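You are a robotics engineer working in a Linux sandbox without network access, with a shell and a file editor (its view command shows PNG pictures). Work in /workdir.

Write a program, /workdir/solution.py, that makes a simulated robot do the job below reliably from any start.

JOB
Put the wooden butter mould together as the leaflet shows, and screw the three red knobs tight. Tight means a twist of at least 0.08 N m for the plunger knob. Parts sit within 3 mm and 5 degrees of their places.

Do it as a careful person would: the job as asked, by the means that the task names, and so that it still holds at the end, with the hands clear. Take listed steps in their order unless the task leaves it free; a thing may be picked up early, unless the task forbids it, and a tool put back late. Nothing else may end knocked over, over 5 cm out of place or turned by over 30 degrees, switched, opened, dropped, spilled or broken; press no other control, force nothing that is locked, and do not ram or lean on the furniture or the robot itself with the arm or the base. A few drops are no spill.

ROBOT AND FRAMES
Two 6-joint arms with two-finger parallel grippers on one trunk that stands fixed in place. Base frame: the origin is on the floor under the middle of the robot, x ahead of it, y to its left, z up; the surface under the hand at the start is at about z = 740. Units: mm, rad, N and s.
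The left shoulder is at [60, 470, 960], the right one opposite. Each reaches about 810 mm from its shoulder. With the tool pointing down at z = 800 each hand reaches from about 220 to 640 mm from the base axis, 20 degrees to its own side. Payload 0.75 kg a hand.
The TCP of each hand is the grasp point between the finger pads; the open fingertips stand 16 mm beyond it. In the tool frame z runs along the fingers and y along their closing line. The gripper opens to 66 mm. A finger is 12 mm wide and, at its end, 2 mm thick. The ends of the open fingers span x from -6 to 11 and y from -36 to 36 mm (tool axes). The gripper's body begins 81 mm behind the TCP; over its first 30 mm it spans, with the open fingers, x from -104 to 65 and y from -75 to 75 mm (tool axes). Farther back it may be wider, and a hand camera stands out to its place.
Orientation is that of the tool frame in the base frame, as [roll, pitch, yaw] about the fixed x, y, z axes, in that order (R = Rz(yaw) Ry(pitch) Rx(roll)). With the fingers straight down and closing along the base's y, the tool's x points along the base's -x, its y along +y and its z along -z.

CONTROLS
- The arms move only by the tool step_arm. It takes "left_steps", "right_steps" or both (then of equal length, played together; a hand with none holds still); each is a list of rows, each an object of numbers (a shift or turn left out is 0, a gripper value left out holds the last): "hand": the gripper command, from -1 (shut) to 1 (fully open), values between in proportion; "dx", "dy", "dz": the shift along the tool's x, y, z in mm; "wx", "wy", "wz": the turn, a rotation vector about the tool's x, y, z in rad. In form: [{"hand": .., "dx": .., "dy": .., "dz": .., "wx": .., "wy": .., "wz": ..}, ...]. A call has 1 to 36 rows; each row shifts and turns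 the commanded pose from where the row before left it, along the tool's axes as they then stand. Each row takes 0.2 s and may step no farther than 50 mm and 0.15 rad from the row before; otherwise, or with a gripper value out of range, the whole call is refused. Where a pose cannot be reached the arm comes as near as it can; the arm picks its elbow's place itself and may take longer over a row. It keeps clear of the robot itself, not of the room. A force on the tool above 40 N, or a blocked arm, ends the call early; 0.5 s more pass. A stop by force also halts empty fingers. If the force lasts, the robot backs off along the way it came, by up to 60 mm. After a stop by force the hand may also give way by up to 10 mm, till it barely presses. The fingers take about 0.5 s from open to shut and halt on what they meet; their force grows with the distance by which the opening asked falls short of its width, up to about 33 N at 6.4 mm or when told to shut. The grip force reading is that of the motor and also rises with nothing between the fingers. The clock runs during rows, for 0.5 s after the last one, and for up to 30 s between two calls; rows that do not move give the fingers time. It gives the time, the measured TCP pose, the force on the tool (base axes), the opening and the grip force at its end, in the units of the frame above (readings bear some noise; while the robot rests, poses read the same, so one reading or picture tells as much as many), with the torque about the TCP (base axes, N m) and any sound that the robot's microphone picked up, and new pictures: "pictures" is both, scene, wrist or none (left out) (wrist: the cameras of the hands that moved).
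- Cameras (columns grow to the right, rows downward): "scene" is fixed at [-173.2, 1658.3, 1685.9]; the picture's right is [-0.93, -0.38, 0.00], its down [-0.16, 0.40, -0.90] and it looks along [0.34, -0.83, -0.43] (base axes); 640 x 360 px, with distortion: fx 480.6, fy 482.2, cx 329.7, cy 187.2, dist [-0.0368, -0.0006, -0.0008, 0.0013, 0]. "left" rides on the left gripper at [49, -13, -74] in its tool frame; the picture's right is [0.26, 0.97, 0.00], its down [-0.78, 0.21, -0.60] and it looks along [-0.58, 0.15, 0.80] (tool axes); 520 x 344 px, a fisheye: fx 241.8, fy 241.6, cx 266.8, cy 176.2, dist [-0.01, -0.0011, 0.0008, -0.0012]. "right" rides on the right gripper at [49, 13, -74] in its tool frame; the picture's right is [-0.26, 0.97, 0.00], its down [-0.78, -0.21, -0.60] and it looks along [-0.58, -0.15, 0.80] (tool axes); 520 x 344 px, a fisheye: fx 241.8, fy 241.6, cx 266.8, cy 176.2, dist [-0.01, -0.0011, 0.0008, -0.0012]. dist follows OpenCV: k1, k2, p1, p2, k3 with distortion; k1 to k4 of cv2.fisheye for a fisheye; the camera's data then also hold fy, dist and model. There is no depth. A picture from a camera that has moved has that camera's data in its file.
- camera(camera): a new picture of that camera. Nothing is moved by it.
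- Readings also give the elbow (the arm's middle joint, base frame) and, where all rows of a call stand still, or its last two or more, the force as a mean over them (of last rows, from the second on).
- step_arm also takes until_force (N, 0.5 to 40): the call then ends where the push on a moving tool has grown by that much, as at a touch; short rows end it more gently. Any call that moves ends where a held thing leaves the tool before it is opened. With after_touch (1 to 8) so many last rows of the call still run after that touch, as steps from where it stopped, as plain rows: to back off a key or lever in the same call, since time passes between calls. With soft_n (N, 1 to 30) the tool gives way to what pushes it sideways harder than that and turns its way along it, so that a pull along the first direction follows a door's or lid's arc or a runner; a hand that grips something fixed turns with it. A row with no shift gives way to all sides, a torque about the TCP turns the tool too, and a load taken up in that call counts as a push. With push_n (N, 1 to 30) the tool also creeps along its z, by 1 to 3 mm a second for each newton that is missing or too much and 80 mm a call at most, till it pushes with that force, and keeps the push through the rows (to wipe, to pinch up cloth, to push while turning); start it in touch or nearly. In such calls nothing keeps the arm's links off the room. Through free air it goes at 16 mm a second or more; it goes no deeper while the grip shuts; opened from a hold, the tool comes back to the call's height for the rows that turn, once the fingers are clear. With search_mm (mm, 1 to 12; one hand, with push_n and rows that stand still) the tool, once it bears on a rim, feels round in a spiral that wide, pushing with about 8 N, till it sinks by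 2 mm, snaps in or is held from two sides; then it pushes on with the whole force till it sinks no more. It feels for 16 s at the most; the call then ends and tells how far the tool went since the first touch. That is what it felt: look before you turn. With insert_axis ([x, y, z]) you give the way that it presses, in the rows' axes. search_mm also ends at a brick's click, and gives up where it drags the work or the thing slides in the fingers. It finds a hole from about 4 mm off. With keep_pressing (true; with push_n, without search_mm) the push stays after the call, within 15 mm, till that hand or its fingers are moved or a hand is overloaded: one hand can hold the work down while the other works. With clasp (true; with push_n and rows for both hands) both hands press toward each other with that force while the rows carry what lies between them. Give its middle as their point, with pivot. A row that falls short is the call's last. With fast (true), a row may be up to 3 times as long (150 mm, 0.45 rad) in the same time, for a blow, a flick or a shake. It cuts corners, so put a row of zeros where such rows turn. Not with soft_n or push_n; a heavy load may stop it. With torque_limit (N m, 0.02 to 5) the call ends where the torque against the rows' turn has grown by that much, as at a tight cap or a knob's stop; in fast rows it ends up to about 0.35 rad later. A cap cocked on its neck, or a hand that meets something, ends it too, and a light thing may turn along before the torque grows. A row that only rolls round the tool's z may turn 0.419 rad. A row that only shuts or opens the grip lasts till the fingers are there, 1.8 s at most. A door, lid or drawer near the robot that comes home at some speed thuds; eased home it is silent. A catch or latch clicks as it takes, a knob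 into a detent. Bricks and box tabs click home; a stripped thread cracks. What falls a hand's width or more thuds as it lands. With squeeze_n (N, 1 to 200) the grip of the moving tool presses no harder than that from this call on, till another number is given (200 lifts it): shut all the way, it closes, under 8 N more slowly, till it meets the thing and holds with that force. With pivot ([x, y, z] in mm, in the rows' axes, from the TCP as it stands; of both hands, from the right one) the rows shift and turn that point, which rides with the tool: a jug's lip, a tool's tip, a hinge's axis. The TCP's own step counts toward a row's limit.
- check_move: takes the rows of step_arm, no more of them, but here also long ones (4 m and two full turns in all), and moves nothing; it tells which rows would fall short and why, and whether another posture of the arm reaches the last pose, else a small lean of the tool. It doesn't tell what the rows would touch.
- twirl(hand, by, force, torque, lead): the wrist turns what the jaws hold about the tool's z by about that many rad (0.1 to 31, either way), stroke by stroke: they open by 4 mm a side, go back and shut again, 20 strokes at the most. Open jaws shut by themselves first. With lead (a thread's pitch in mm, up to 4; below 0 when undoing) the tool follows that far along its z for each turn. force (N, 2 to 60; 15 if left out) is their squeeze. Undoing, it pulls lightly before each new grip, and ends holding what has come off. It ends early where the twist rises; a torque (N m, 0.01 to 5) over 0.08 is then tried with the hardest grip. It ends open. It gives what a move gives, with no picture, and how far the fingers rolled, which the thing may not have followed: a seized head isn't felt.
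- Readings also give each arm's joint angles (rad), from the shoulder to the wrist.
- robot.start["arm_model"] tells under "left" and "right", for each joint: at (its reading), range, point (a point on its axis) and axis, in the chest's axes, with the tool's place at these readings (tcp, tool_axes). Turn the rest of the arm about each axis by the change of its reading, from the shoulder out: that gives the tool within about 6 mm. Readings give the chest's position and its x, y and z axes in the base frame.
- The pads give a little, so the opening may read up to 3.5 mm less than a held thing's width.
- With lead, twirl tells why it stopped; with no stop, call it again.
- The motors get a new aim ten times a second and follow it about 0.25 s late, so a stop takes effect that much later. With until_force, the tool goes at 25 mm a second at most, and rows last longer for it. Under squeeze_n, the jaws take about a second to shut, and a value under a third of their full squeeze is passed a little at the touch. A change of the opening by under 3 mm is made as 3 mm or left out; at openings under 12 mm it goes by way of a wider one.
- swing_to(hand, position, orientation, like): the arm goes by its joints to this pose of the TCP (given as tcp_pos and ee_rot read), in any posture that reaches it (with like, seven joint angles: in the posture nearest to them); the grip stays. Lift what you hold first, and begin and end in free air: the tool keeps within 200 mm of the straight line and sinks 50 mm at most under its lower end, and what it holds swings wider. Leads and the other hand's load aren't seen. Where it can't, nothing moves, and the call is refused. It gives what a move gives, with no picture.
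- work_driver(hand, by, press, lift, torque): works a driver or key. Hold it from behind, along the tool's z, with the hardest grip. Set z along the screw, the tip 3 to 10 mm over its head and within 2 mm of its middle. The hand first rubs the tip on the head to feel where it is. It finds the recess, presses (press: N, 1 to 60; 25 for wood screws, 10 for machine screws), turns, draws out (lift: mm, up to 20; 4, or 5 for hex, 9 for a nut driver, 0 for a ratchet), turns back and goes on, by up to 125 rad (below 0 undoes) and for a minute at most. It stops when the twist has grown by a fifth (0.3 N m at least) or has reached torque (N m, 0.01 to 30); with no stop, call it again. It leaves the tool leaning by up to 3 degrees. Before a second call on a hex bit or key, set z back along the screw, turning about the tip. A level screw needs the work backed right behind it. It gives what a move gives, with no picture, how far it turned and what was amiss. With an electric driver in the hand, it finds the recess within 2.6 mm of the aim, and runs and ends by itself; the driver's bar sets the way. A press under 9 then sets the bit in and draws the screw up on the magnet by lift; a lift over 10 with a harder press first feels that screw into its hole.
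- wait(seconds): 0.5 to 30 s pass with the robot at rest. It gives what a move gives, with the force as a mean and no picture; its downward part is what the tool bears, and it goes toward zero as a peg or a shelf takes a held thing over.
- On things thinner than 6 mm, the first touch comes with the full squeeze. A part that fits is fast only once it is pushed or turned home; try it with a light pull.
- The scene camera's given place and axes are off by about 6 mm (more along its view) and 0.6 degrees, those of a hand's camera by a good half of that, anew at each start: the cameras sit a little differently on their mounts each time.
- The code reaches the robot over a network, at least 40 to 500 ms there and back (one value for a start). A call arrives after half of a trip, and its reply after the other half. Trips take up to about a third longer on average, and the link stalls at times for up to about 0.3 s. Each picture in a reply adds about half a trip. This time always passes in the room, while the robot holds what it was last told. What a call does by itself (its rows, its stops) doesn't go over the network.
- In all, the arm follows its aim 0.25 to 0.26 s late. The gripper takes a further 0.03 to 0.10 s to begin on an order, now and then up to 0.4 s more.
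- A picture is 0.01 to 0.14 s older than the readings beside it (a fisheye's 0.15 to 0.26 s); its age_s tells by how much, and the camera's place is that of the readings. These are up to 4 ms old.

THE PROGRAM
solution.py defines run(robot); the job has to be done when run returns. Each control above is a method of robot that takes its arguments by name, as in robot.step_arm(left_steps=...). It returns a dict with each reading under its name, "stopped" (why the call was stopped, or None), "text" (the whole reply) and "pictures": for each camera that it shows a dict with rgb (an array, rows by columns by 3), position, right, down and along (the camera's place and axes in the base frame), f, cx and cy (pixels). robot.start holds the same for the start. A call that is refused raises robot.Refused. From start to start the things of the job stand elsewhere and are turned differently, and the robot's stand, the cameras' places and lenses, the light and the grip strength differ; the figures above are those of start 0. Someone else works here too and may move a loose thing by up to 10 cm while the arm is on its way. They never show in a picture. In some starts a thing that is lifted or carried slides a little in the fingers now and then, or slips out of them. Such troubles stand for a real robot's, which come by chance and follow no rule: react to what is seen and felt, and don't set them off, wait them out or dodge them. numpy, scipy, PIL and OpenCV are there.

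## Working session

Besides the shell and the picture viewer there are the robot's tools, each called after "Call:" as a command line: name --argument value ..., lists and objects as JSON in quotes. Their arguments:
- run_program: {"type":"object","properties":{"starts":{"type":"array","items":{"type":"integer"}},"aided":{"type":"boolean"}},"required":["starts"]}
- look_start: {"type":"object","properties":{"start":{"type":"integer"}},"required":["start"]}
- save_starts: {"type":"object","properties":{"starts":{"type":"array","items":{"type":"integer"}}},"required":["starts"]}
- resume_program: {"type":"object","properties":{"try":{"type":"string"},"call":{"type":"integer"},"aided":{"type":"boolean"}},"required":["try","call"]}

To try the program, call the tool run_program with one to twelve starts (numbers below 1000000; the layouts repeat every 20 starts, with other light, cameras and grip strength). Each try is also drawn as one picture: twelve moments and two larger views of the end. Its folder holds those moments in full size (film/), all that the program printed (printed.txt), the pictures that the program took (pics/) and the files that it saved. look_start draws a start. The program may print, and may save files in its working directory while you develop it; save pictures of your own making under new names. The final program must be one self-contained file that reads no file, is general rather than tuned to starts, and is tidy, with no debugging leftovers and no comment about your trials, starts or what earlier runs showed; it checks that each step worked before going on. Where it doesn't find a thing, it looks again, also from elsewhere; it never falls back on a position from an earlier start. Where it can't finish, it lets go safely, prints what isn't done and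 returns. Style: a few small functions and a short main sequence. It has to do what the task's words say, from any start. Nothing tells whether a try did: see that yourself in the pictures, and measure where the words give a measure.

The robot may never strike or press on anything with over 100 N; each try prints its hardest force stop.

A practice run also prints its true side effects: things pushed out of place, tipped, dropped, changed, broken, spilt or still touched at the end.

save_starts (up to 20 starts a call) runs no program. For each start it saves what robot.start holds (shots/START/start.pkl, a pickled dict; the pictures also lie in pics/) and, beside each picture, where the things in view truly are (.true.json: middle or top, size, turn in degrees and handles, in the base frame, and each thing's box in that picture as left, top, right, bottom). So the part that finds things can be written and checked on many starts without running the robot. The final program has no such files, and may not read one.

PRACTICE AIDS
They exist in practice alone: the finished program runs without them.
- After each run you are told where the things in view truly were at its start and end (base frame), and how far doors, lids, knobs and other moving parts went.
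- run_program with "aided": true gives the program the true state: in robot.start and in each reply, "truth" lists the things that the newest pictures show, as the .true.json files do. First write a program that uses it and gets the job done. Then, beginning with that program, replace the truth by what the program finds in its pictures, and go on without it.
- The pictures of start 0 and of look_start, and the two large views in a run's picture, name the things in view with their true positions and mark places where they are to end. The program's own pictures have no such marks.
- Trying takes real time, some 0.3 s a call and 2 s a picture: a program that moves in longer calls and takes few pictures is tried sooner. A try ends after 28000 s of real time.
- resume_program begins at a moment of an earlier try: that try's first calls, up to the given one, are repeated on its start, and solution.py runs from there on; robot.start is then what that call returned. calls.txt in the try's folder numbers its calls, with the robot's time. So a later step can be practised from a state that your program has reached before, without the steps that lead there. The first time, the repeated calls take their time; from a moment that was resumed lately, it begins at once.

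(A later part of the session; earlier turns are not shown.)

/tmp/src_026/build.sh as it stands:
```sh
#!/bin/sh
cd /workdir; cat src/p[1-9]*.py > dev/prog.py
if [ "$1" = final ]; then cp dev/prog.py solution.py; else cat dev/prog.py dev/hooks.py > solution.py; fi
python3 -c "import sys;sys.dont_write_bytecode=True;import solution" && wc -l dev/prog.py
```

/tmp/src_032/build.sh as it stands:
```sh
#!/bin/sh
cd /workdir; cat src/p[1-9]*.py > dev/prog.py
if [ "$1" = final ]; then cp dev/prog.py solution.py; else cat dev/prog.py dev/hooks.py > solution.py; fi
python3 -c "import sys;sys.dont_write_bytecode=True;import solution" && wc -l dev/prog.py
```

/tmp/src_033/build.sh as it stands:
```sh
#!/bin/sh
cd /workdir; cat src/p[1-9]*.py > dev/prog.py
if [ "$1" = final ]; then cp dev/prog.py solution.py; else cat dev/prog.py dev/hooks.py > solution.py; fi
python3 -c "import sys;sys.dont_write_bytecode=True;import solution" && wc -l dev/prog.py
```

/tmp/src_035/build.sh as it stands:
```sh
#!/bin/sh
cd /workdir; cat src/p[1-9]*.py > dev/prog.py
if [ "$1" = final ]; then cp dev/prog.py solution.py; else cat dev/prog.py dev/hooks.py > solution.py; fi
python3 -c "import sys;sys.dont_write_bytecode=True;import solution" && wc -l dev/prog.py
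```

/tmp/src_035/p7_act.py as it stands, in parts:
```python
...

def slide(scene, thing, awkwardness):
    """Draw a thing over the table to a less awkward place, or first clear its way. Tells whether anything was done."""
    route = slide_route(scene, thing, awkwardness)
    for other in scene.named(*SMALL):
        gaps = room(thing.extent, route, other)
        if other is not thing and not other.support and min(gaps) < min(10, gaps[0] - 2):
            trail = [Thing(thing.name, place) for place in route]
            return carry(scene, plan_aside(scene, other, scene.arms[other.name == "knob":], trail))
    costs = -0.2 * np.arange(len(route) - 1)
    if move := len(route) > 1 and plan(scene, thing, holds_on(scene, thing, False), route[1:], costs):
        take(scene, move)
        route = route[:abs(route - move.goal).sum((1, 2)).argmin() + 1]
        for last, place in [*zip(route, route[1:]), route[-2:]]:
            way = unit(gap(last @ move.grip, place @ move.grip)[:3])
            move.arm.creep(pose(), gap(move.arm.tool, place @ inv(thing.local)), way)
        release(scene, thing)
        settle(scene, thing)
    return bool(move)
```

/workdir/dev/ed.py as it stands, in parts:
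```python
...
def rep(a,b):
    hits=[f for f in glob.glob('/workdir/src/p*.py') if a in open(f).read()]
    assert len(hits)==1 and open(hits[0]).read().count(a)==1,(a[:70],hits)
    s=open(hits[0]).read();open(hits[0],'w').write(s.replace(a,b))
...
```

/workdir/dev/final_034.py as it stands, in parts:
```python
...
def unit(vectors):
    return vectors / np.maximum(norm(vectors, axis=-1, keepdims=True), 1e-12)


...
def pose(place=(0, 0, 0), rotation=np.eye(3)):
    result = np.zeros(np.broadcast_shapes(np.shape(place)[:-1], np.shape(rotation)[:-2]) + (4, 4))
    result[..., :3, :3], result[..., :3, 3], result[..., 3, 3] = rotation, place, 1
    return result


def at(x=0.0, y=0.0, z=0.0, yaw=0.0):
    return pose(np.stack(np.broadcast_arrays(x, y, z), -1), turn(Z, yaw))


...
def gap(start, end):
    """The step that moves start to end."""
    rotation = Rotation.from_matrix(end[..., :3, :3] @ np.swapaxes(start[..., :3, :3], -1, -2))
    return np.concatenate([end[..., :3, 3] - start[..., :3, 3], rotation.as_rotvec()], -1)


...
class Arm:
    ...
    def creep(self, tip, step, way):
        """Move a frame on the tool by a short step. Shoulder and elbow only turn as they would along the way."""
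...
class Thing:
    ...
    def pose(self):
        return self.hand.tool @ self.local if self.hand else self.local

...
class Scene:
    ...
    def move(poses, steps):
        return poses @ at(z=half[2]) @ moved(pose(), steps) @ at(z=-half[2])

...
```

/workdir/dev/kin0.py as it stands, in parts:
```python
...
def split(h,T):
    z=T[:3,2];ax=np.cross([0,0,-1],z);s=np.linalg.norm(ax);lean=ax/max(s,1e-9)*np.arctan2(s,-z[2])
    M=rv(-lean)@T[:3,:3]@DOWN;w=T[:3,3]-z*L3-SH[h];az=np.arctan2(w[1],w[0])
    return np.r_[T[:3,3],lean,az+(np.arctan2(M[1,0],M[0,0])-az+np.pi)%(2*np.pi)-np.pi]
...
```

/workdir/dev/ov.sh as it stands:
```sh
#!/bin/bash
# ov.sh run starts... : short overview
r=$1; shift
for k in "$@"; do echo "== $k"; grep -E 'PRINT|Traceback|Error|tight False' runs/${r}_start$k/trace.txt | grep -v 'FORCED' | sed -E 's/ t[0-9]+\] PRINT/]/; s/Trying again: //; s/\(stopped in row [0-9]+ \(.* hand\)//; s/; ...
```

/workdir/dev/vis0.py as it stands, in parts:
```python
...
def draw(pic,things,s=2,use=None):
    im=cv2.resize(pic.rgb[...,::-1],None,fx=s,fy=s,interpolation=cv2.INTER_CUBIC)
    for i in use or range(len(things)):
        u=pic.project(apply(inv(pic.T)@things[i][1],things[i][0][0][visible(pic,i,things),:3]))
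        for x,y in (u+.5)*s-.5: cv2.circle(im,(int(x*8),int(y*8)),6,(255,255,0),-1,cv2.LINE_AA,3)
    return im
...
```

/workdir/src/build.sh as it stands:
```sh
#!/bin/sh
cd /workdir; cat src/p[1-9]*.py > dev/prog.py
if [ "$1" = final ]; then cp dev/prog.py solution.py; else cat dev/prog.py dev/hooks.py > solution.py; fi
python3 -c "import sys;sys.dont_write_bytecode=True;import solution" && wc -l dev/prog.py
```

```bash
cd /workdir; grep -v "^\[[0-9]* t[0-9]*\]      *m " runs/035_start83/trace.txt | awk -F'[][ ]' '$2>85 && $2<200' | cut -c1-170 | head -80
```

```text
[88 t129] map [('base', [462.0, 178.0]), ('long rack', [497.0, 509.0]), ('short rack', [541.0, -78.0]), ('yoke', [667.0, 297.0]), ('plunger', [282.0, 388.0]), ('plunger',
[88 t129] locate plunger
[98 t172]   look left ['plunger']
[104 t182]   look left ['plunger']
[110 t191]   look left ['plunger']
[110 t191] identify plunger
[110 t191]   identified 52.22074696695476
[110 t191]   located plunger [746.97 554.93 740.     0.     0.    29.69]
[110 t191] take ('base', 'left', array([462.09, 178.42, 740.  ]), 'tilt', 0, 'goal', array([306.09, -49.58, 740.  ]))
[117 t219]   look left []
[118 t220]        l [-1.88 -1.02 36.27  0.18  0.13 -0.32] Fz 3.7 lead [ 5. -7.  3. -1. -5.  2.]
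[119 t221]        l [-0.45  1.01 28.84  0.25  0.22 -0.2 ] Fz 2.8 lead [ 4. -6.  1. -2. -6.  3.]
[120 t222]        l [-0.31  0.93 21.91  0.32  0.31 -0.2 ] Fz 2.3 lead [ 3. -6.  1. -2. -9.  2.]
[121 t223]        l [ 1.46 -0.34 16.7  -0.02 -0.15 -0.2 ] Fz 2.6 lead [ 2. -2. -0. -2. -4.  1.]
[122 t224]        l [ 0.69  0.22 11.71  0.02 -0.1  -0.2 ] Fz 2.6 lead [ 1. -5.  3. -2. -5. -1.]
[123 t224]        l [ 0.96  0.03  9.48 -0.05 -0.2  -0.2 ] Fz 3.5 lead [-1. -7.  5. -2. -4. -2.]
[124 t225]        l [ 0.03  0.71  7.48 -0.02 -0.15 -0.2 ] Fz 3.4 lead [-2. -6.  4. -1. -4. -3.]
[125 t226]        l [-0.06  0.78  5.5   0.02 -0.1  -0.2 ] Fz 2.6 lead [-3. -6.  4. -1. -7. -4.]
[126 t227]        l [ 0.31  0.52  4.02 -0.05 -0.2  -0.2 ] Fz 1.9 lead [-4. -5.  4. -1. -8. -5.]
[127 t228]        l [-0.51 -0.11  1.8  -0.02 -0.15 -0.32] Fz 3.3 lead [-3. -5.  4. -1. -8. -7.]
[128 t229]        l [-1.95 -0.28 -1.17  0.11  0.04 -0.43] Fz 3.1 lead [ -1.  -7.   2.  -1. -10.  -6.]
[128 t229]   eased -1.2 in 11 Fz 3.1 [-1.95 -0.28 -1.17  0.11  0.04 -0.43]
[129 t230]   took 48.6 [ 1.84  0.   -1.17  0.   -0.02 -0.  ]
[130 t231]        l [ 7.91  8.46  0.47  0.08 -0.5   0.12] Fz 0.9 lead [-22. -40.   3. -11.  -3. -15.]
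[131 t233]        l [-1.56 -1.18  0.65 -0.01 -0.37  0.01] Fz -0.5 lead [-16. -37.  -1. -16.   2.  -7.]
[132 t234]        l [-2.95 -4.81  1.62 -0.63  0.03 -0.07] Fz -6.3 lead [ -8. -35.   2.  -5.   3.  -6.]
[133 t235]        l [ 4.56  5.12  0.38  0.03 -0.19  0.27] Fz 0.9 lead [-21. -35.   3.  -8.  -0. -13.]
[134 t236]        l [-0.75  0.94  0.38 -0.   -0.25 -1.02] Fz -2.0 lead [-20. -33.   0. -12.   0. -27.]
[135 t237]        l [-1.08 -1.04  0.9   0.28 -0.33 -0.47] Fz 8.2 lead [-14.   1. -13. -21.  -2. -25.]
[136 t238]        l [ 6.02  3.36  0.92  0.12 -0.33 -0.81] Fz 8.1 lead [-26.  -1.  -7. -28.  -4. -46.]
[137 t240]        l [3.32 3.14 0.7  0.12 0.   0.96] Fz 1.3 lead [-34.  -0.  -5. -29.  -8. -38.]
[138 t241]        l [ 0.6   0.82  0.74  0.1  -0.17 -0.51] Fz 8.0 lead [-35.   1.  -5. -33.  -9. -45.]
[139 t242]        l [-1.67 -0.91  0.79 -0.25 -0.2  -0.3 ] Fz 6.1 lead [-32.   5. -10. -33.  -2. -46.]
[140 t244]        l [ 1.75  0.64  0.85 -0.04 -0.32 -0.56] Fz 9.2 lead [-34.   7. -10. -38.  -0. -56.]
[141 t245]        l [-0.54  0.36  0.41  0.02  0.12  0.8 ] Fz 13.3 lead [-34.   8. -10. -36.  -2. -43.]
[142 t246]        l [-6.71 -0.96  0.24  0.2   0.63  1.52] Fz 15.2 lead [-25.  10. -13. -27.  -9. -13.]
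[143 t247]        l [-7.48 -2.44  0.83  0.04  0.67 -0.1 ] Fz 16.3 lead [-15.  11. -13. -15. -17.  -9.]
[144 t248]        l [-5.17 -1.2   0.59 -0.02  0.42 -0.1 ] Fz 17.3 lead [ -8.  13. -15.  -8. -20.  -8.]
[145 t249]        l [-2.86  0.18  0.62 -0.15  0.06 -0.91] Fz 23.4 lead [ -4.  20. -26.  -5. -14. -21.]
[146 t250]        l [ 0.68  2.18  0.9   0.22 -0.16 -0.37] Fz 19.5 lead [ -5.  24. -31. -10. -16. -27.]
[147 t252]    TEXT step_arm stopped in row 2 (left hand): the force on the tool passed its limit at 40 N (the readings are from after the stop); the commanded pose is now
[147 t252] PRINT Trying again: the left arm stopped (stopped in row 2 (left hand): the force on the tool passed its limit at 40 N (the readings are from after the stop); 
[147 t252] release base
[150 t256] locate base
[160 t273]   look right ['base']
[166 t282]   look right ['base']
[172 t291]   look right ['base']
[172 t291] identify base
[172 t291]   identified 136.53156818354384
[172 t291]   located base [328.83 -20.62 740.84   0.21   0.09  66.8 ]
[172 t291] take ('base', 'right', array([328.83, -20.62, 740.84]), 'tilt', 0, 'goal', array([316.83, -44.62, 740.84]))
[178 t301]   look right []
[179 t303]        l [-0.42  0.3  32.13 -0.25 -0.29  0.22] Fz 2.7 lead [-1. -6. -1.  1. -2. -5.]
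[180 t303]        l [-0.77  0.51 25.51 -0.14 -0.22  0.4 ] Fz 2.6 lead [-2. -5. -2. -1. -2. -2.]
[181 t304]        l [ 0.17  0.12 19.18 -0.14 -0.22  0.46] Fz 3.3 lead [-2. -5. -0. -1. -4. -1.]
[182 t305]        l [ 0.23  0.29 12.86 -0.19 -0.19  0.47] Fz 2.8 lead [-2. -7.  2. -1. -5. -1.]
[183 t306]        l [ 0.28  0.41 10.23 -0.19 -0.19  0.58] Fz 2.6 lead [-3. -9.  5. -1. -6.  1.]
[184 t307]        l [ 0.52 -1.18  7.82 -0.19 -0.19  0.58] Fz 2.0 lead [-1. -7.  0. -1. -2.  3.]
[185 t308]        l [ 0.15 -1.79  5.72 -0.39 -0.07  0.59] Fz 2.6 lead [  1. -11.   0.  -1.  -6.   5.]
[186 t309]        l [ 0.58 -1.04  4.14 -0.19 -0.19  0.59] Fz 2.0 lead [  3. -10.   0.  -1. -10.   7.]
[187 t310]        l [ 0.92 -0.46  2.04 -0.04 -0.28  0.59] Fz 3.0 lead [  5. -10.   0.  -1.  -9.   8.]
[188 t310]        l [-0.87  0.68  0.47 -0.04 -0.28  0.7 ] Fz 2.8 lead [  3. -10.   1.  -1. -10.   8.]
[188 t310]   eased 0.5 in 10 Fz 2.8 [-0.87  0.68  0.47 -0.04 -0.28  0.7 ]
[189 t312]   took 48.6 [ 0.29 -0.    0.47  0.    0.07  0.  ]
[190 t313]        l [ 3.63  1.57 -0.82  0.45 -0.46 -0.49] Fz -1.9 lead [  8. -49.  12.   5.  -3.  -0.]
[191 t314]        l [-5.16  1.13 -0.44  0.2  -0.09  0.36] Fz -4.2 lead [ -2. -44.  -1.   4.   8.  -3.]
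[192 t315]        l [-5.06  0.65 -0.69  0.33  0.22  0.49] Fz -3.1 lead [ -9. -45.  -2.  -3.   4.   2.]
[192 t315] release base
[195 t319] locate base
```

```bash
cd /workdir; cat > dev/sl.py <<'E'
import re,sys,glob,numpy as np
out={}
for f in sorted(sum([glob.glob(f'runs/{r}_start*/trace.txt') for r in sys.argv[1:]],[])):
    L=open(f).read().split('\n')
    for i,l in enumerate(L):
        if "] take (" in l: name=l.split("'")[1]
        if '  took' in l and '       l ' in L[i+1]:
            F=[]
            for x in L[i+1:]:
                if '       l ' not in x: break
                F.append(float(x.split('Fz ')[1].split()[0]))
            out.setdefault(name,[]).append((round(max(F)),round(min(F))))
for k,v in out.items(): print(k,'max',sorted(a for a,b in v),'\n  min',sorted(b for a,b in v))
E
python3 dev/sl.py 031 032 033 035; cat runs/03[1235]_start*/trace.txt | grep "eased\|BLOCKED" | sed 's/.*Fz //' | awk '{print int($1)}' | sort -n | uniq -c | tail -12 | tr '\n' ';'
```

```text
base max [-5, -4, -4, -4, -3, -2, -2, -2, -2, 0, 2, 3, 4, 5, 6, 6, 6, 7, 7, 7, 7, 7, 7, 8, 8, 9, 9, 9, 9, 10, 10, 10, 10, 10, 10, 11, 12, 12, 12, 12, 13, 14, 15, 19, 23] 
  min [-9, -9, -8, -8, -7, -7, -7, -7, -6, -6, -6, -6, -6, -6, -6, -6, -5, -5, -4, -4, -4, -4, -4, -4, -4, -4, -4, -4, -3, -3, -3, -3, -3, -3, -3, -3, -2, -2, -2, -2, -2, -1, -1, 2, 3]
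yoke max [-3, -2, -2, -2, -2, -2, -2, -2, -2, -2, -1, -1, -1, -1, -1, -1, -1, -1, -1, -1, -1, -1, 5, 5, 5, 6, 6] 
  min [-7, -6, -6, -6, -6, -6, -6, -6, -5, -5, -5, -5, -5, -5, -4, -4, -4, -4, -4, -3, -3, -3, -3, -3, -3, -2, -2]
     97 7;     77 8;     61 9;     46 10;     52 11;     35 12;     14 13;      5 14;      5 15;      2 16;      1 17;      1 20;
```

```bash
cd /workdir/src; PYTHONPATH=../dev python3 - <<'E'
from ed import *
rep('''def slide(scene, thing, awkwardness):''','''def draw(move, route):
    """Draw a held thing through these poses, yielding upward wherever the hand bears on it."""
    for last, place in [*zip(route, route[1:]), route[-2:]]:
        way = unit(gap(last @ move.grip, place @ move.grip)[:3])
        tool = at(z=0.3 * max(0, move.arm.bearing - 5)) @ place @ inv(move.thing.local)
        move.arm.creep(pose(), gap(move.arm.tool, tool), way)


def slide(scene, thing, awkwardness):''')
rep('''        route = route[:abs(route - move.goal).sum((1, 2)).argmin() + 1]
        for last, place in [*zip(route, route[1:]), route[-2:]]:
            way = unit(gap(last @ move.grip, place @ move.grip)[:3])
            move.arm.creep(pose(), gap(move.arm.tool, place @ inv(thing.local)), way)
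''','''        draw(move, route[:abs(route - move.goal).sum((1, 2)).argmin() + 1])
''')
E
sed -i 's/\bdraw(move/draw_along(move/' p7_act.py; ./build.sh; awk 'length>120' *.py; cd ..; timeout 500 dev/fk.sh 0 3 13 15; rm -rf /tmp/src_036; cp -r src /tmp/src_036
```

```text
1839 dev/prog.py
clean: 4 of 4
```

Call:
run_program --starts '[83,71,72,73,74,75,76,77]' --aided true

```text
start 83: the program ran to its end; ended at 1888 s after 1333 calls; force stops 0; side effects: none; picture: runs/036_start83/film.png
truly, at the start (base frame, mm): mould base middle [465.0, 175.0, 751.0], turned 29.0 degrees; mould side middle [481.0, 504.0, 776.0], turned -90.0 degrees; mould side middle [523.0, 504.0, 776.0], turned -90.0 degrees; mould divider middle [477.0, -98.0, 772.0], turned -76.0 degrees; mould divider middle [520.0, -87.0, 772.0], turned -76.0 degrees; mould end middle [562.0, -77.0, 788.0], turned -76.0 degrees; mould end middle [605.0, -66.0, 788.0], turned -76.0 degrees; butter plunger middle [751.0, 548.0, 785.0], turned 29.0 degrees; butter plunger middle [631.0, 593.0, 785.0], turned -83.0 degrees; butter plunger middle [286.0, 385.0, 785.0], turned 136.0 degrees; mould yoke middle [670.0, 292.0, 746.0], turned -87.0 degrees; plunger knob middle [466.0, -262.0, 753.0], turned -127.0 degrees; plunger knob middle [621.0, -265.0, 753.0], turned -59.0 degrees; plunger knob middle [698.0, 120.0, 753.0], turned 101.0 degrees; short draining rack middle [541.0, -82.0, 750.0], turned -76.0 degrees; long draining rack middle [502.0, 504.0, 750.0], turned -90.0 degrees
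truly, at the end (base frame, mm): mould base middle [304.0, -38.0, 751.0], turned 69.0 degrees; mould side middle [275.0, -26.0, 784.0], turned 69.0 degrees; mould side middle [334.0, -49.0, 784.0], turned 69.0 degrees; mould divider middle [315.0, -8.0, 788.0], turned 159.0 degrees; mould divider middle [293.0, -67.0, 788.0], turned 159.0 degrees; mould end middle [337.0, 49.0, 803.0], turned -21.0 degrees; mould end middle [272.0, -125.0, 803.0], turned -21.0 degrees; butter plunger middle [305.0, -37.0, 808.0], turned -24.0 degrees; butter plunger middle [283.0, -96.0, 808.0], turned 158.0 degrees; butter plunger middle [326.0, 20.0, 808.0], turned 69.0 degrees; mould yoke middle [304.0, -38.0, 832.0], turned -111.0 degrees; plunger knob middle [326.0, 20.0, 855.0], turned -102.0 degrees; plunger knob middle [283.0, -96.0, 855.0], turned -21.0 degrees; plunger knob middle [305.0, -37.0, 855.0], turned -49.0 degrees; long draining rack middle [502.0, 504.0, 750.0], turned -90.0 degrees

start 71: the program ran to its end; ended at 1718 s after 1181 calls; force stops 0; side effects: none; picture: runs/036_start71/film.png
truly, at the start (base frame, mm): mould base middle [399.0, -85.0, 751.0], turned -170.0 degrees; mould side middle [459.0, 260.0, 776.0], turned -90.0 degrees; mould side middle [501.0, 260.0, 776.0], turned -90.0 degrees; mould divider middle [484.0, -271.0, 772.0], turned -91.0 degrees; mould divider middle [528.0, -272.0, 772.0], turned -91.0 degrees; mould end middle [572.0, -273.0, 788.0], turned -91.0 degrees; mould end middle [616.0, -274.0, 788.0], turned -91.0 degrees; butter plunger middle [284.0, 70.0, 785.0], turned 1.0 degrees; butter plunger middle [612.0, 135.0, 785.0], turned -123.0 degrees; butter plunger middle [652.0, 303.0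, 785.0], turned -55.0 degrees; mould yoke middle [602.0, -41.0, 746.0], turned -82.0 degrees; plunger knob middle [572.0, -408.0, 753.0], turned 166.0 degrees; plunger knob middle [369.0, -397.0, 753.0], turned -154.0 degrees; plunger knob middle [674.0, -294.0, 753.0], turned 128.0 degrees; long draining rack middle [480.0, 260.0, 750.0], turned -90.0 degrees; short draining rack middle [550.0, -272.0, 750.0], turned -91.0 degrees
truly, at the end (base frame, mm): mould base middle [339.0, -32.0, 751.0], turned -174.0 degrees; mould side middle [336.0, 0.0, 784.0], turned 5.0 degrees; mould side middle [342.0, -63.0, 784.0], turned -175.0 degrees; mould divider middle [370.0, -28.0, 787.0], turned -85.0 degrees; mould divider middle [308.0, -34.0, 788.0], turned -85.0 degrees; mould end middle [432.0, -22.0, 803.0], turned 95.0 degrees; mould end middle [247.0, -40.0, 803.0], turned -85.0 degrees; butter plunger middle [401.0, -25.0, 808.0], turned -84.0 degrees; butter plunger middle [339.0, -31.0, 808.0], turned -177.0 degrees; butter plunger middle [277.0, -37.0, 808.0], turned 95.0 degrees; mould yoke middle [339.0, -31.0, 832.0], turned 5.0 degrees; plunger knob middle [277.0, -37.0, 855.0], turned -166.0 degrees; plunger knob middle [401.0, -25.0, 855.0], turned -127.0 degrees; plunger knob middle [339.0, -31.0, 855.0], turned -179.0 degrees; long draining rack middle [479.0, 260.0, 750.0], turned -90.0 degrees; short draining rack middle [548.0, -272.0, 750.0], turned -91.0 degrees

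start 72: the program ran to its end; ended at 1782 s after 1231 calls; force stops 0; side effects: none; picture: runs/036_start72/film.png
truly, at the start (base frame, mm): mould base middle [514.0, 85.0, 751.0], turned -91.0 degrees; mould side middle [348.0, 298.0, 776.0], turned -95.0 degrees; mould side middle [390.0, 295.0, 776.0], turned -95.0 degrees; mould divider middle [472.0, -182.0, 772.0], turned -89.0 degrees; mould divider middle [516.0, -182.0, 772.0], turned -89.0 degrees; mould end middle [560.0, -181.0, 788.0], turned -89.0 degrees; mould end middle [604.0, -180.0, 788.0], turned -89.0 degrees; butter plunger middle [756.0, 421.0, 785.0], turned 6.0 degrees; butter plunger middle [641.0, 323.0, 785.0], turned 23.0 degrees; butter plunger middle [356.0, 72.0, 785.0], turned 39.0 degrees; mould yoke middle [655.0, 97.0, 746.0], turned -77.0 degrees; plunger knob middle [311.0, -274.0, 753.0], turned -69.0 degrees; plunger knob middle [569.0, -332.0, 753.0], turned -125.0 degrees; plunger knob middle [287.0, -85.0, 753.0], turned -111.0 degrees; long draining rack middle [369.0, 297.0, 750.0], turned -95.0 degrees; short draining rack middle [538.0, -181.0, 750.0], turned -89.0 degrees
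truly, at the end (base frame, mm): mould base middle [318.0, -34.0, 751.0], turned -92.0 degrees; mould side middle [286.0, -32.0, 784.0], turned -92.0 degrees; mould side middle [348.0, -34.0, 784.0], turned -92.0 degrees; mould divider middle [318.0, -1.0, 788.0], turned 178.0 degrees; mould divider middle [316.0, -64.0, 787.0], turned 178.0 degrees; mould end middle [320.0, 60.0, 803.0], turned -2.0 degrees; mould end middle [314.0, -126.0, 803.0], turned -2.0 degrees; butter plunger middle [317.0, -32.0, 808.0], turned -93.0 degrees; butter plunger middle [314.0, -94.0, 808.0], turned -2.0 degrees; butter plunger middle [318.0, 30.0, 808.0], turned 88.0 degrees; mould yoke middle [316.0, -32.0, 832.0], turned -92.0 degrees; plunger knob middle [314.0, -94.0, 855.0], turned -56.0 degrees; plunger knob middle [317.0, -32.0, 855.0], turned -89.0 degrees; plunger knob middle [318.0, 30.0, 855.0], turned -145.0 degrees; long draining rack middle [369.0, 297.0, 750.0], turned -95.0 degrees

start 73: the program ran to its end; ended at 2073 s after 1239 calls; force stops 0; side effects: none; picture: runs/036_start73/film.png
truly, at the start (base frame, mm): mould base middle [416.0, 64.0, 751.0], turned 130.0 degrees; mould side middle [488.0, 365.0, 776.0], turned -94.0 degrees; mould side middle [529.0, 362.0, 776.0], turned -94.0 degrees; mould divider middle [380.0, -182.0, 772.0], turned -92.0 degrees; mould divider middle [424.0, -183.0, 772.0], turned -92.0 degrees; mould end middle [468.0, -184.0, 788.0], turned -92.0 degrees; mould end middle [512.0, -186.0, 788.0], turned -92.0 degrees; butter plunger middle [776.0, 367.0, 785.0], turned -169.0 degrees; butter plunger middle [392.0, 428.0, 785.0], turned 6.0 degrees; butter plunger middle [634.0, 313.0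, 785.0], turned 175.0 degrees; mould yoke middle [625.0, 39.0, 746.0], turned -98.0 degrees; plunger knob middle [619.0, -248.0, 753.0], turned -95.0 degrees; plunger knob middle [467.0, -432.0, 753.0], turned 121.0 degrees; plunger knob middle [275.0, -232.0, 753.0], turned 46.0 degrees; short draining rack middle [446.0, -184.0, 750.0], turned -92.0 degrees; long draining rack middle [508.0, 363.0, 750.0], turned -94.0 degrees
truly, at the end (base frame, mm): mould base middle [341.0, -37.0, 751.0], turned 179.0 degrees; mould side middle [342.0, -5.0, 784.0], turned -1.0 degrees; mould side middle [341.0, -68.0, 784.0], turned -1.0 degrees; mould divider middle [373.0, -37.0, 788.0], turned -91.0 degrees; mould divider middle [310.0, -36.0, 788.0], turned -91.0 degrees; mould end middle [435.0, -38.0, 803.0], turned -91.0 degrees; mould end middle [249.0, -35.0, 803.0], turned -91.0 degrees; butter plunger middle [341.0, -37.0, 808.0], turned 86.0 degrees; butter plunger middle [404.0, -37.0, 808.0], turned 180.0 degrees; butter plunger middle [280.0, -35.0, 808.0], turned 179.0 degrees; mould yoke middle [342.0, -36.0, 832.0], turned -1.0 degrees; plunger knob middle [341.0, -37.0, 855.0], turned -71.0 degrees; plunger knob middle [280.0, -35.0, 855.0], turned 154.0 degrees; plunger knob middle [404.0, -37.0, 855.0], turned 70.0 degrees; long draining rack middle [509.0, 363.0, 750.0], turned -94.0 degrees; short draining rack middle [446.0, -184.0, 750.0], turned -92.0 degrees

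start 74: the program ran to its end; ended at 1621 s after 1186 calls; force stops 0; side effects: none; picture: runs/036_start74/film.png
truly, at the start (base frame, mm): mould base middle [415.0, 38.0, 751.0], turned 176.0 degrees; mould side middle [322.0, 399.0, 776.0], turned -79.0 degrees; mould side middle [363.0, 407.0, 776.0], turned -79.0 degrees; mould divider middle [383.0, -167.0, 772.0], turned -93.0 degrees; mould divider middle [427.0, -169.0, 772.0], turned -93.0 degrees; mould end middle [471.0, -171.0, 788.0], turned -93.0 degrees; mould end middle [515.0, -174.0, 788.0], turned -93.0 degrees; butter plunger middle [518.0, 604.0, 785.0], turned 174.0 degrees; butter plunger middle [651.0, 375.0, 785.0], turned 155.0 degrees; butter plunger middle [657.0, 142.0, 785.0], turned -124.0 degrees; mould yoke middle [356.0, 193.0, 746.0], turned -1.0 degrees; plunger knob middle [720.0, -222.0, 753.0], turned -90.0 degrees; plunger knob middle [590.0, -318.0, 753.0], turned 110.0 degrees; plunger knob middle [651.0, -145.0, 753.0], turned -133.0 degrees; short draining rack middle [449.0, -170.0, 750.0], turned -93.0 degrees; long draining rack middle [343.0, 403.0, 750.0], turned -79.0 degrees
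truly, at the end (base frame, mm): mould base middle [332.0, -12.0, 751.0], turned 176.0 degrees; mould side middle [334.0, 19.0, 784.0], turned -4.0 degrees; mould side middle [330.0, -44.0, 784.0], turned -4.0 degrees; mould divider middle [363.0, -14.0, 788.0], turned -94.0 degrees; mould divider middle [301.0, -10.0, 788.0], turned -94.0 degrees; mould end middle [425.0, -19.0, 803.0], turned -94.0 degrees; mould end middle [239.0, -5.0, 803.0], turned -94.0 degrees; butter plunger middle [394.0, -17.0, 808.0], turned 86.0 degrees; butter plunger middle [270.0, -8.0, 808.0], turned -6.0 degrees; butter plunger middle [332.0, -12.0, 808.0], turned 172.0 degrees; mould yoke middle [332.0, -12.0, 832.0], turned -4.0 degrees; plunger knob middle [332.0, -12.0, 855.0], turned 73.0 degrees; plunger knob middle [394.0, -17.0, 855.0], turned 123.0 degrees; plunger knob middle [270.0, -8.0, 855.0], turned -71.0 degrees; long draining rack middle [343.0, 403.0, 750.0], turned -79.0 degrees; short draining rack middle [449.0, -170.0, 750.0], turned -93.0 degrees

start 75: the program ran to its end; ended at 1602 s after 1232 calls; force stops 0; side effects: none; picture: runs/036_start75/film.png
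truly, at the start (base frame, mm): mould base middle [511.0, 38.0, 751.0], turned -90.0 degrees; mould side middle [367.0, 383.0, 776.0], turned -114.0 degrees; mould side middle [405.0, 366.0, 776.0], turned -114.0 degrees; mould divider middle [537.0, -226.0, 772.0], turned -79.0 degrees; mould divider middle [580.0, -218.0, 772.0], turned -79.0 degrees; mould end middle [623.0, -209.0, 788.0], turned -79.0 degrees; mould end middle [667.0, -201.0, 788.0], turned -79.0 degrees; butter plunger middle [595.0, 415.0, 785.0], turned 85.0 degrees; butter plunger middle [682.0, 371.0, 785.0], turned -40.0 degrees; butter plunger middle [331.0, 36.0, 785.0], turned -30.0 degrees; mould yoke middle [663.0, 82.0, 746.0], turned -98.0 degrees; plunger knob middle [394.0, -146.0, 753.0], turned -13.0 degrees; plunger knob middle [423.0, -229.0, 753.0], turned 97.0 degrees; plunger knob middle [364.0, -333.0, 753.0], turned -72.0 degrees; short draining rack middle [602.0, -214.0, 750.0], turned -79.0 degrees; long draining rack middle [386.0, 375.0, 750.0], turned -114.0 degrees
truly, at the end (base frame, mm): mould base middle [281.0, -17.0, 751.0], turned -91.0 degrees; mould side middle [312.0, -18.0, 784.0], turned 89.0 degrees; mould side middle [249.0, -17.0, 784.0], turned 89.0 degrees; mould divider middle [280.0, -49.0, 788.0], turned 179.0 degrees; mould divider middle [281.0, 14.0, 788.0], turned 179.0 degrees; mould end middle [280.0, -110.0, 803.0], turned -1.0 degrees; mould end middle [282.0, 76.0, 803.0], turned -1.0 degrees; butter plunger middle [281.0, 45.0, 808.0], turned -1.0 degrees; butter plunger middle [281.0, -17.0, 808.0], turned -94.0 degrees; mould yoke middle [281.0, -17.0, 832.0], turned -91.0 degrees; plunger knob middle [281.0, -17.0, 855.0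], turned -11.0 degrees; plunger knob middle [281.0, 45.0, 855.0], turned 129.0 degrees; plunger knob middle [280.0, -80.0, 855.0], turned -57.0 degrees; long draining rack middle [386.0, 375.0, 750.0], turned -114.0 degrees

start 76: the program ran to its end; ended at 1564 s after 1219 calls; force stops 0; side effects: none; picture: runs/036_start76/film.png
truly, at the start (base frame, mm): mould base middle [516.0, 41.0, 751.0], turned -88.0 degrees; mould side middle [356.0, 356.0, 776.0], turned -67.0 degrees; mould side middle [395.0, 372.0, 776.0], turned -67.0 degrees; mould divider middle [420.0, -243.0, 772.0], turned -82.0 degrees; mould divider middle [464.0, -237.0, 772.0], turned -82.0 degrees; mould end middle [507.0, -231.0, 788.0], turned -82.0 degrees; mould end middle [551.0, -225.0, 788.0], turned -82.0 degrees; butter plunger middle [607.0, 346.0, 785.0], turned 158.0 degrees; butter plunger middle [597.0, 441.0, 785.0], turned 29.0 degrees; butter plunger middle [681.0, 249.0, 785.0], turned -81.0 degrees; mould yoke middle [639.0, 69.0, 746.0], turned -93.0 degrees; plunger knob middle [620.0, -271.0, 753.0], turned 11.0 degrees; plunger knob middle [329.0, 48.0, 753.0], turned -28.0 degrees; plunger knob middle [584.0, -393.0, 753.0], turned -1.0 degrees; long draining rack middle [376.0, 364.0, 750.0], turned -67.0 degrees; short draining rack middle [485.0, -234.0, 750.0], turned -82.0 degrees
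truly, at the end (base frame, mm): mould base middle [295.0, -29.0, 751.0], turned -88.0 degrees; mould side middle [327.0, -27.0, 784.0], turned -88.0 degrees; mould side middle [264.0, -29.0, 784.0], turned -88.0 degrees; mould divider middle [296.0, -60.0, 788.0], turned -178.0 degrees; mould divider middle [294.0, 3.0, 788.0], turned -178.0 degrees; mould end middle [298.0, -122.0, 803.0], turned -178.0 degrees; mould end middle [292.0, 64.0, 803.0], turned 2.0 degrees; butter plunger middle [294.0, 34.0, 808.0], turned 91.0 degrees; butter plunger middle [295.0, -28.0, 808.0], turned -91.0 degrees; mould yoke middle [295.0, -28.0, 832.0], turned -88.0 degrees; plunger knob middle [295.0, -28.0, 855.0], turned 85.0 degrees; plunger knob middle [298.0, -90.0, 855.0], turned -56.0 degrees; plunger knob middle [294.0, 34.0, 855.0], turned 132.0 degrees; long draining rack middle [375.0, 364.0, 750.0], turned -67.0 degrees; short draining rack middle [484.0, -234.0, 750.0], turned -82.0 degrees

start 77: the program ran to its end; ended at 1558 s after 1239 calls; force stops 0; side effects: none; picture: runs/036_start77/film.png
truly, at the start (base frame, mm): mould base middle [390.0, 47.0, 751.0], turned -85.0 degrees; mould side middle [414.0, 401.0, 776.0], turned -118.0 degrees; mould side middle [451.0, 381.0, 776.0], turned -118.0 degrees; mould divider middle [410.0, -217.0, 772.0], turned -101.0 degrees; mould divider middle [453.0, -226.0, 772.0], turned -101.0 degrees; mould end middle [496.0, -234.0, 788.0], turned -101.0 degrees; mould end middle [540.0, -242.0, 788.0], turned -101.0 degrees; butter plunger middle [603.0, 279.0, 785.0], turned 167.0 degrees; butter plunger middle [687.0, 417.0, 785.0], turned 48.0 degrees; butter plunger middle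 [568.0, 205.0, 785.0], turned 175.0 degrees; mould yoke middle [593.0, 40.0, 746.0], turned 49.0 degrees; plunger knob middle [642.0, -348.0, 753.0], turned 111.0 degrees; plunger knob middle [638.0, -153.0, 753.0], turned 79.0 degrees; plunger knob middle [520.0, -366.0, 753.0], turned -153.0 degrees; short draining rack middle [475.0, -230.0, 750.0], turned -101.0 degrees; long draining rack middle [433.0, 391.0, 750.0], turned -118.0 degrees
truly, at the end (base frame, mm): mould base middle [293.0, -21.0, 751.0], turned -84.0 degrees; mould side middle [261.0, -23.0, 784.0], turned 96.0 degrees; mould side middle [324.0, -17.0, 784.0], turned 96.0 degrees; mould divider middle [289.0, 11.0, 788.0], turned -175.0 degrees; mould divider middle [295.0, -51.0, 788.0], turned -175.0 degrees; mould end middle [283.0, 72.0, 803.0], turned 6.0 degrees; mould end middle [301.0, -113.0, 803.0], turned -174.0 degrees; butter plunger middle [299.0, -83.0, 808.0], turned 94.0 degrees; butter plunger middle [292.0, -20.0, 808.0], turned 2.0 degrees; mould yoke middle [292.0, -20.0, 832.0], turned -84.0 degrees; plunger knob middle [299.0, -83.0, 855.0], turned 151.0 degrees; plunger knob middle [292.0, -20.0, 855.0], turned 154.0 degrees; plunger knob middle [287.0, 42.0, 855.0], turned -148.0 degrees; long draining rack middle [433.0, 391.0, 750.0], turned -118.0 degrees; short draining rack middle [475.0, -230.0, 750.0], turned -101.0 degrees
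```

```bash
cd /workdir; src/build.sh final; cmp solution.py dev/prog.py && echo same; wc -l solution.py; python3 -c "import ast;ast.parse(open('solution.py').read());print('ok')"; grep -n -i -E "truth|open\(|pickle|debug|trial|aided" solution.py | head; diff <(cat dev/final_034.py) solution.py | head -150
```

```text
1839 dev/prog.py
same
1839 solution.py
ok
1152,1153c1152,1153
< def grasps(thing, lifts):
<     """All tool poses that would pinch the thing where it lies, with their pinches."""
---
> def grasps(thing, lifts, short=0):
>     """All tool poses that would pinch the thing where it lies, or stop so far short of that, with their pinches."""
1159c1159
<             tools = frame @ pose(rotation=turn(Y, np.arange(-12, 13) * np.pi / 36)) @ inv(pose(pinch.spot))
---
>             tools = frame @ pose(rotation=turn(Y, np.arange(-12, 13) * np.pi / 36)) @ inv(pose(pinch.spot + short * Z))
1186c1186
<     """The ways in which a thing is held or can be taken."""
---
>     """The ways in which a thing is held or can be taken. After each impasse a shallower pinch will do."""
1189c1189,1190
<     return [Hold(arm, inv(thing.pose) @ tool, pinch, cost) for tool, pinch in grasps(thing, lifts) for arm in scene.arms
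---
>     return [Hold(arm, inv(thing.pose) @ tool, pinch, cost + short) for short in 2.3 * np.arange(scene.impasses + 1)
>             for tool, pinch in grasps(thing, lifts, short) for arm in scene.arms
1511a1513,1520
> def draw_along(move, route):
>     """Draw a held thing through these poses, yielding upward wherever the hand bears on it."""
>     for last, place in [*zip(route, route[1:]), route[-2:]]:
>         way = unit(gap(last @ move.grip, place @ move.grip)[:3])
>         tool = at(z=0.3 * max(0, move.arm.bearing - 5)) @ place @ inv(move.thing.local)
>         move.arm.creep(pose(), gap(move.arm.tool, tool), way)
> 
> 
1523,1526c1532
<         route = route[:abs(route - move.goal).sum((1, 2)).argmin() + 1]
<         for last, place in [*zip(route, route[1:]), route[-2:]]:
<             way = unit(gap(last @ move.grip, place @ move.grip)[:3])
<             move.arm.creep(pose(), gap(move.arm.tool, place @ inv(thing.local)), way)
---
>         draw_along(move, route[:abs(route - move.goal).sum((1, 2)).argmin() + 1])
```

```bash
cd /workdir; dev/ov.sh 036 83 71 72 73 74 75 76 77 2>&1 | cut -c1-200 | head -80
```

```text
== 83
[580] the plunger is not where it was. [1329] The mould is together and its knobs are tight. 
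== 71
[1177] The mould is together and its knobs are tight. 
== 72
[1227] The mould is together and its knobs are tight. 
== 73
[441] the plunger is not where it was. [1235] The mould is together and its knobs are tight. 
== 74
[1182] The mould is together and its knobs are tight. 
== 75
[505] the plunger is not where it was. [1228] The mould is together and its knobs are tight. 
== 76
[1215] The mould is together and its knobs are tight. 
== 77
[1235] The mould is together and its knobs are tight. 
```

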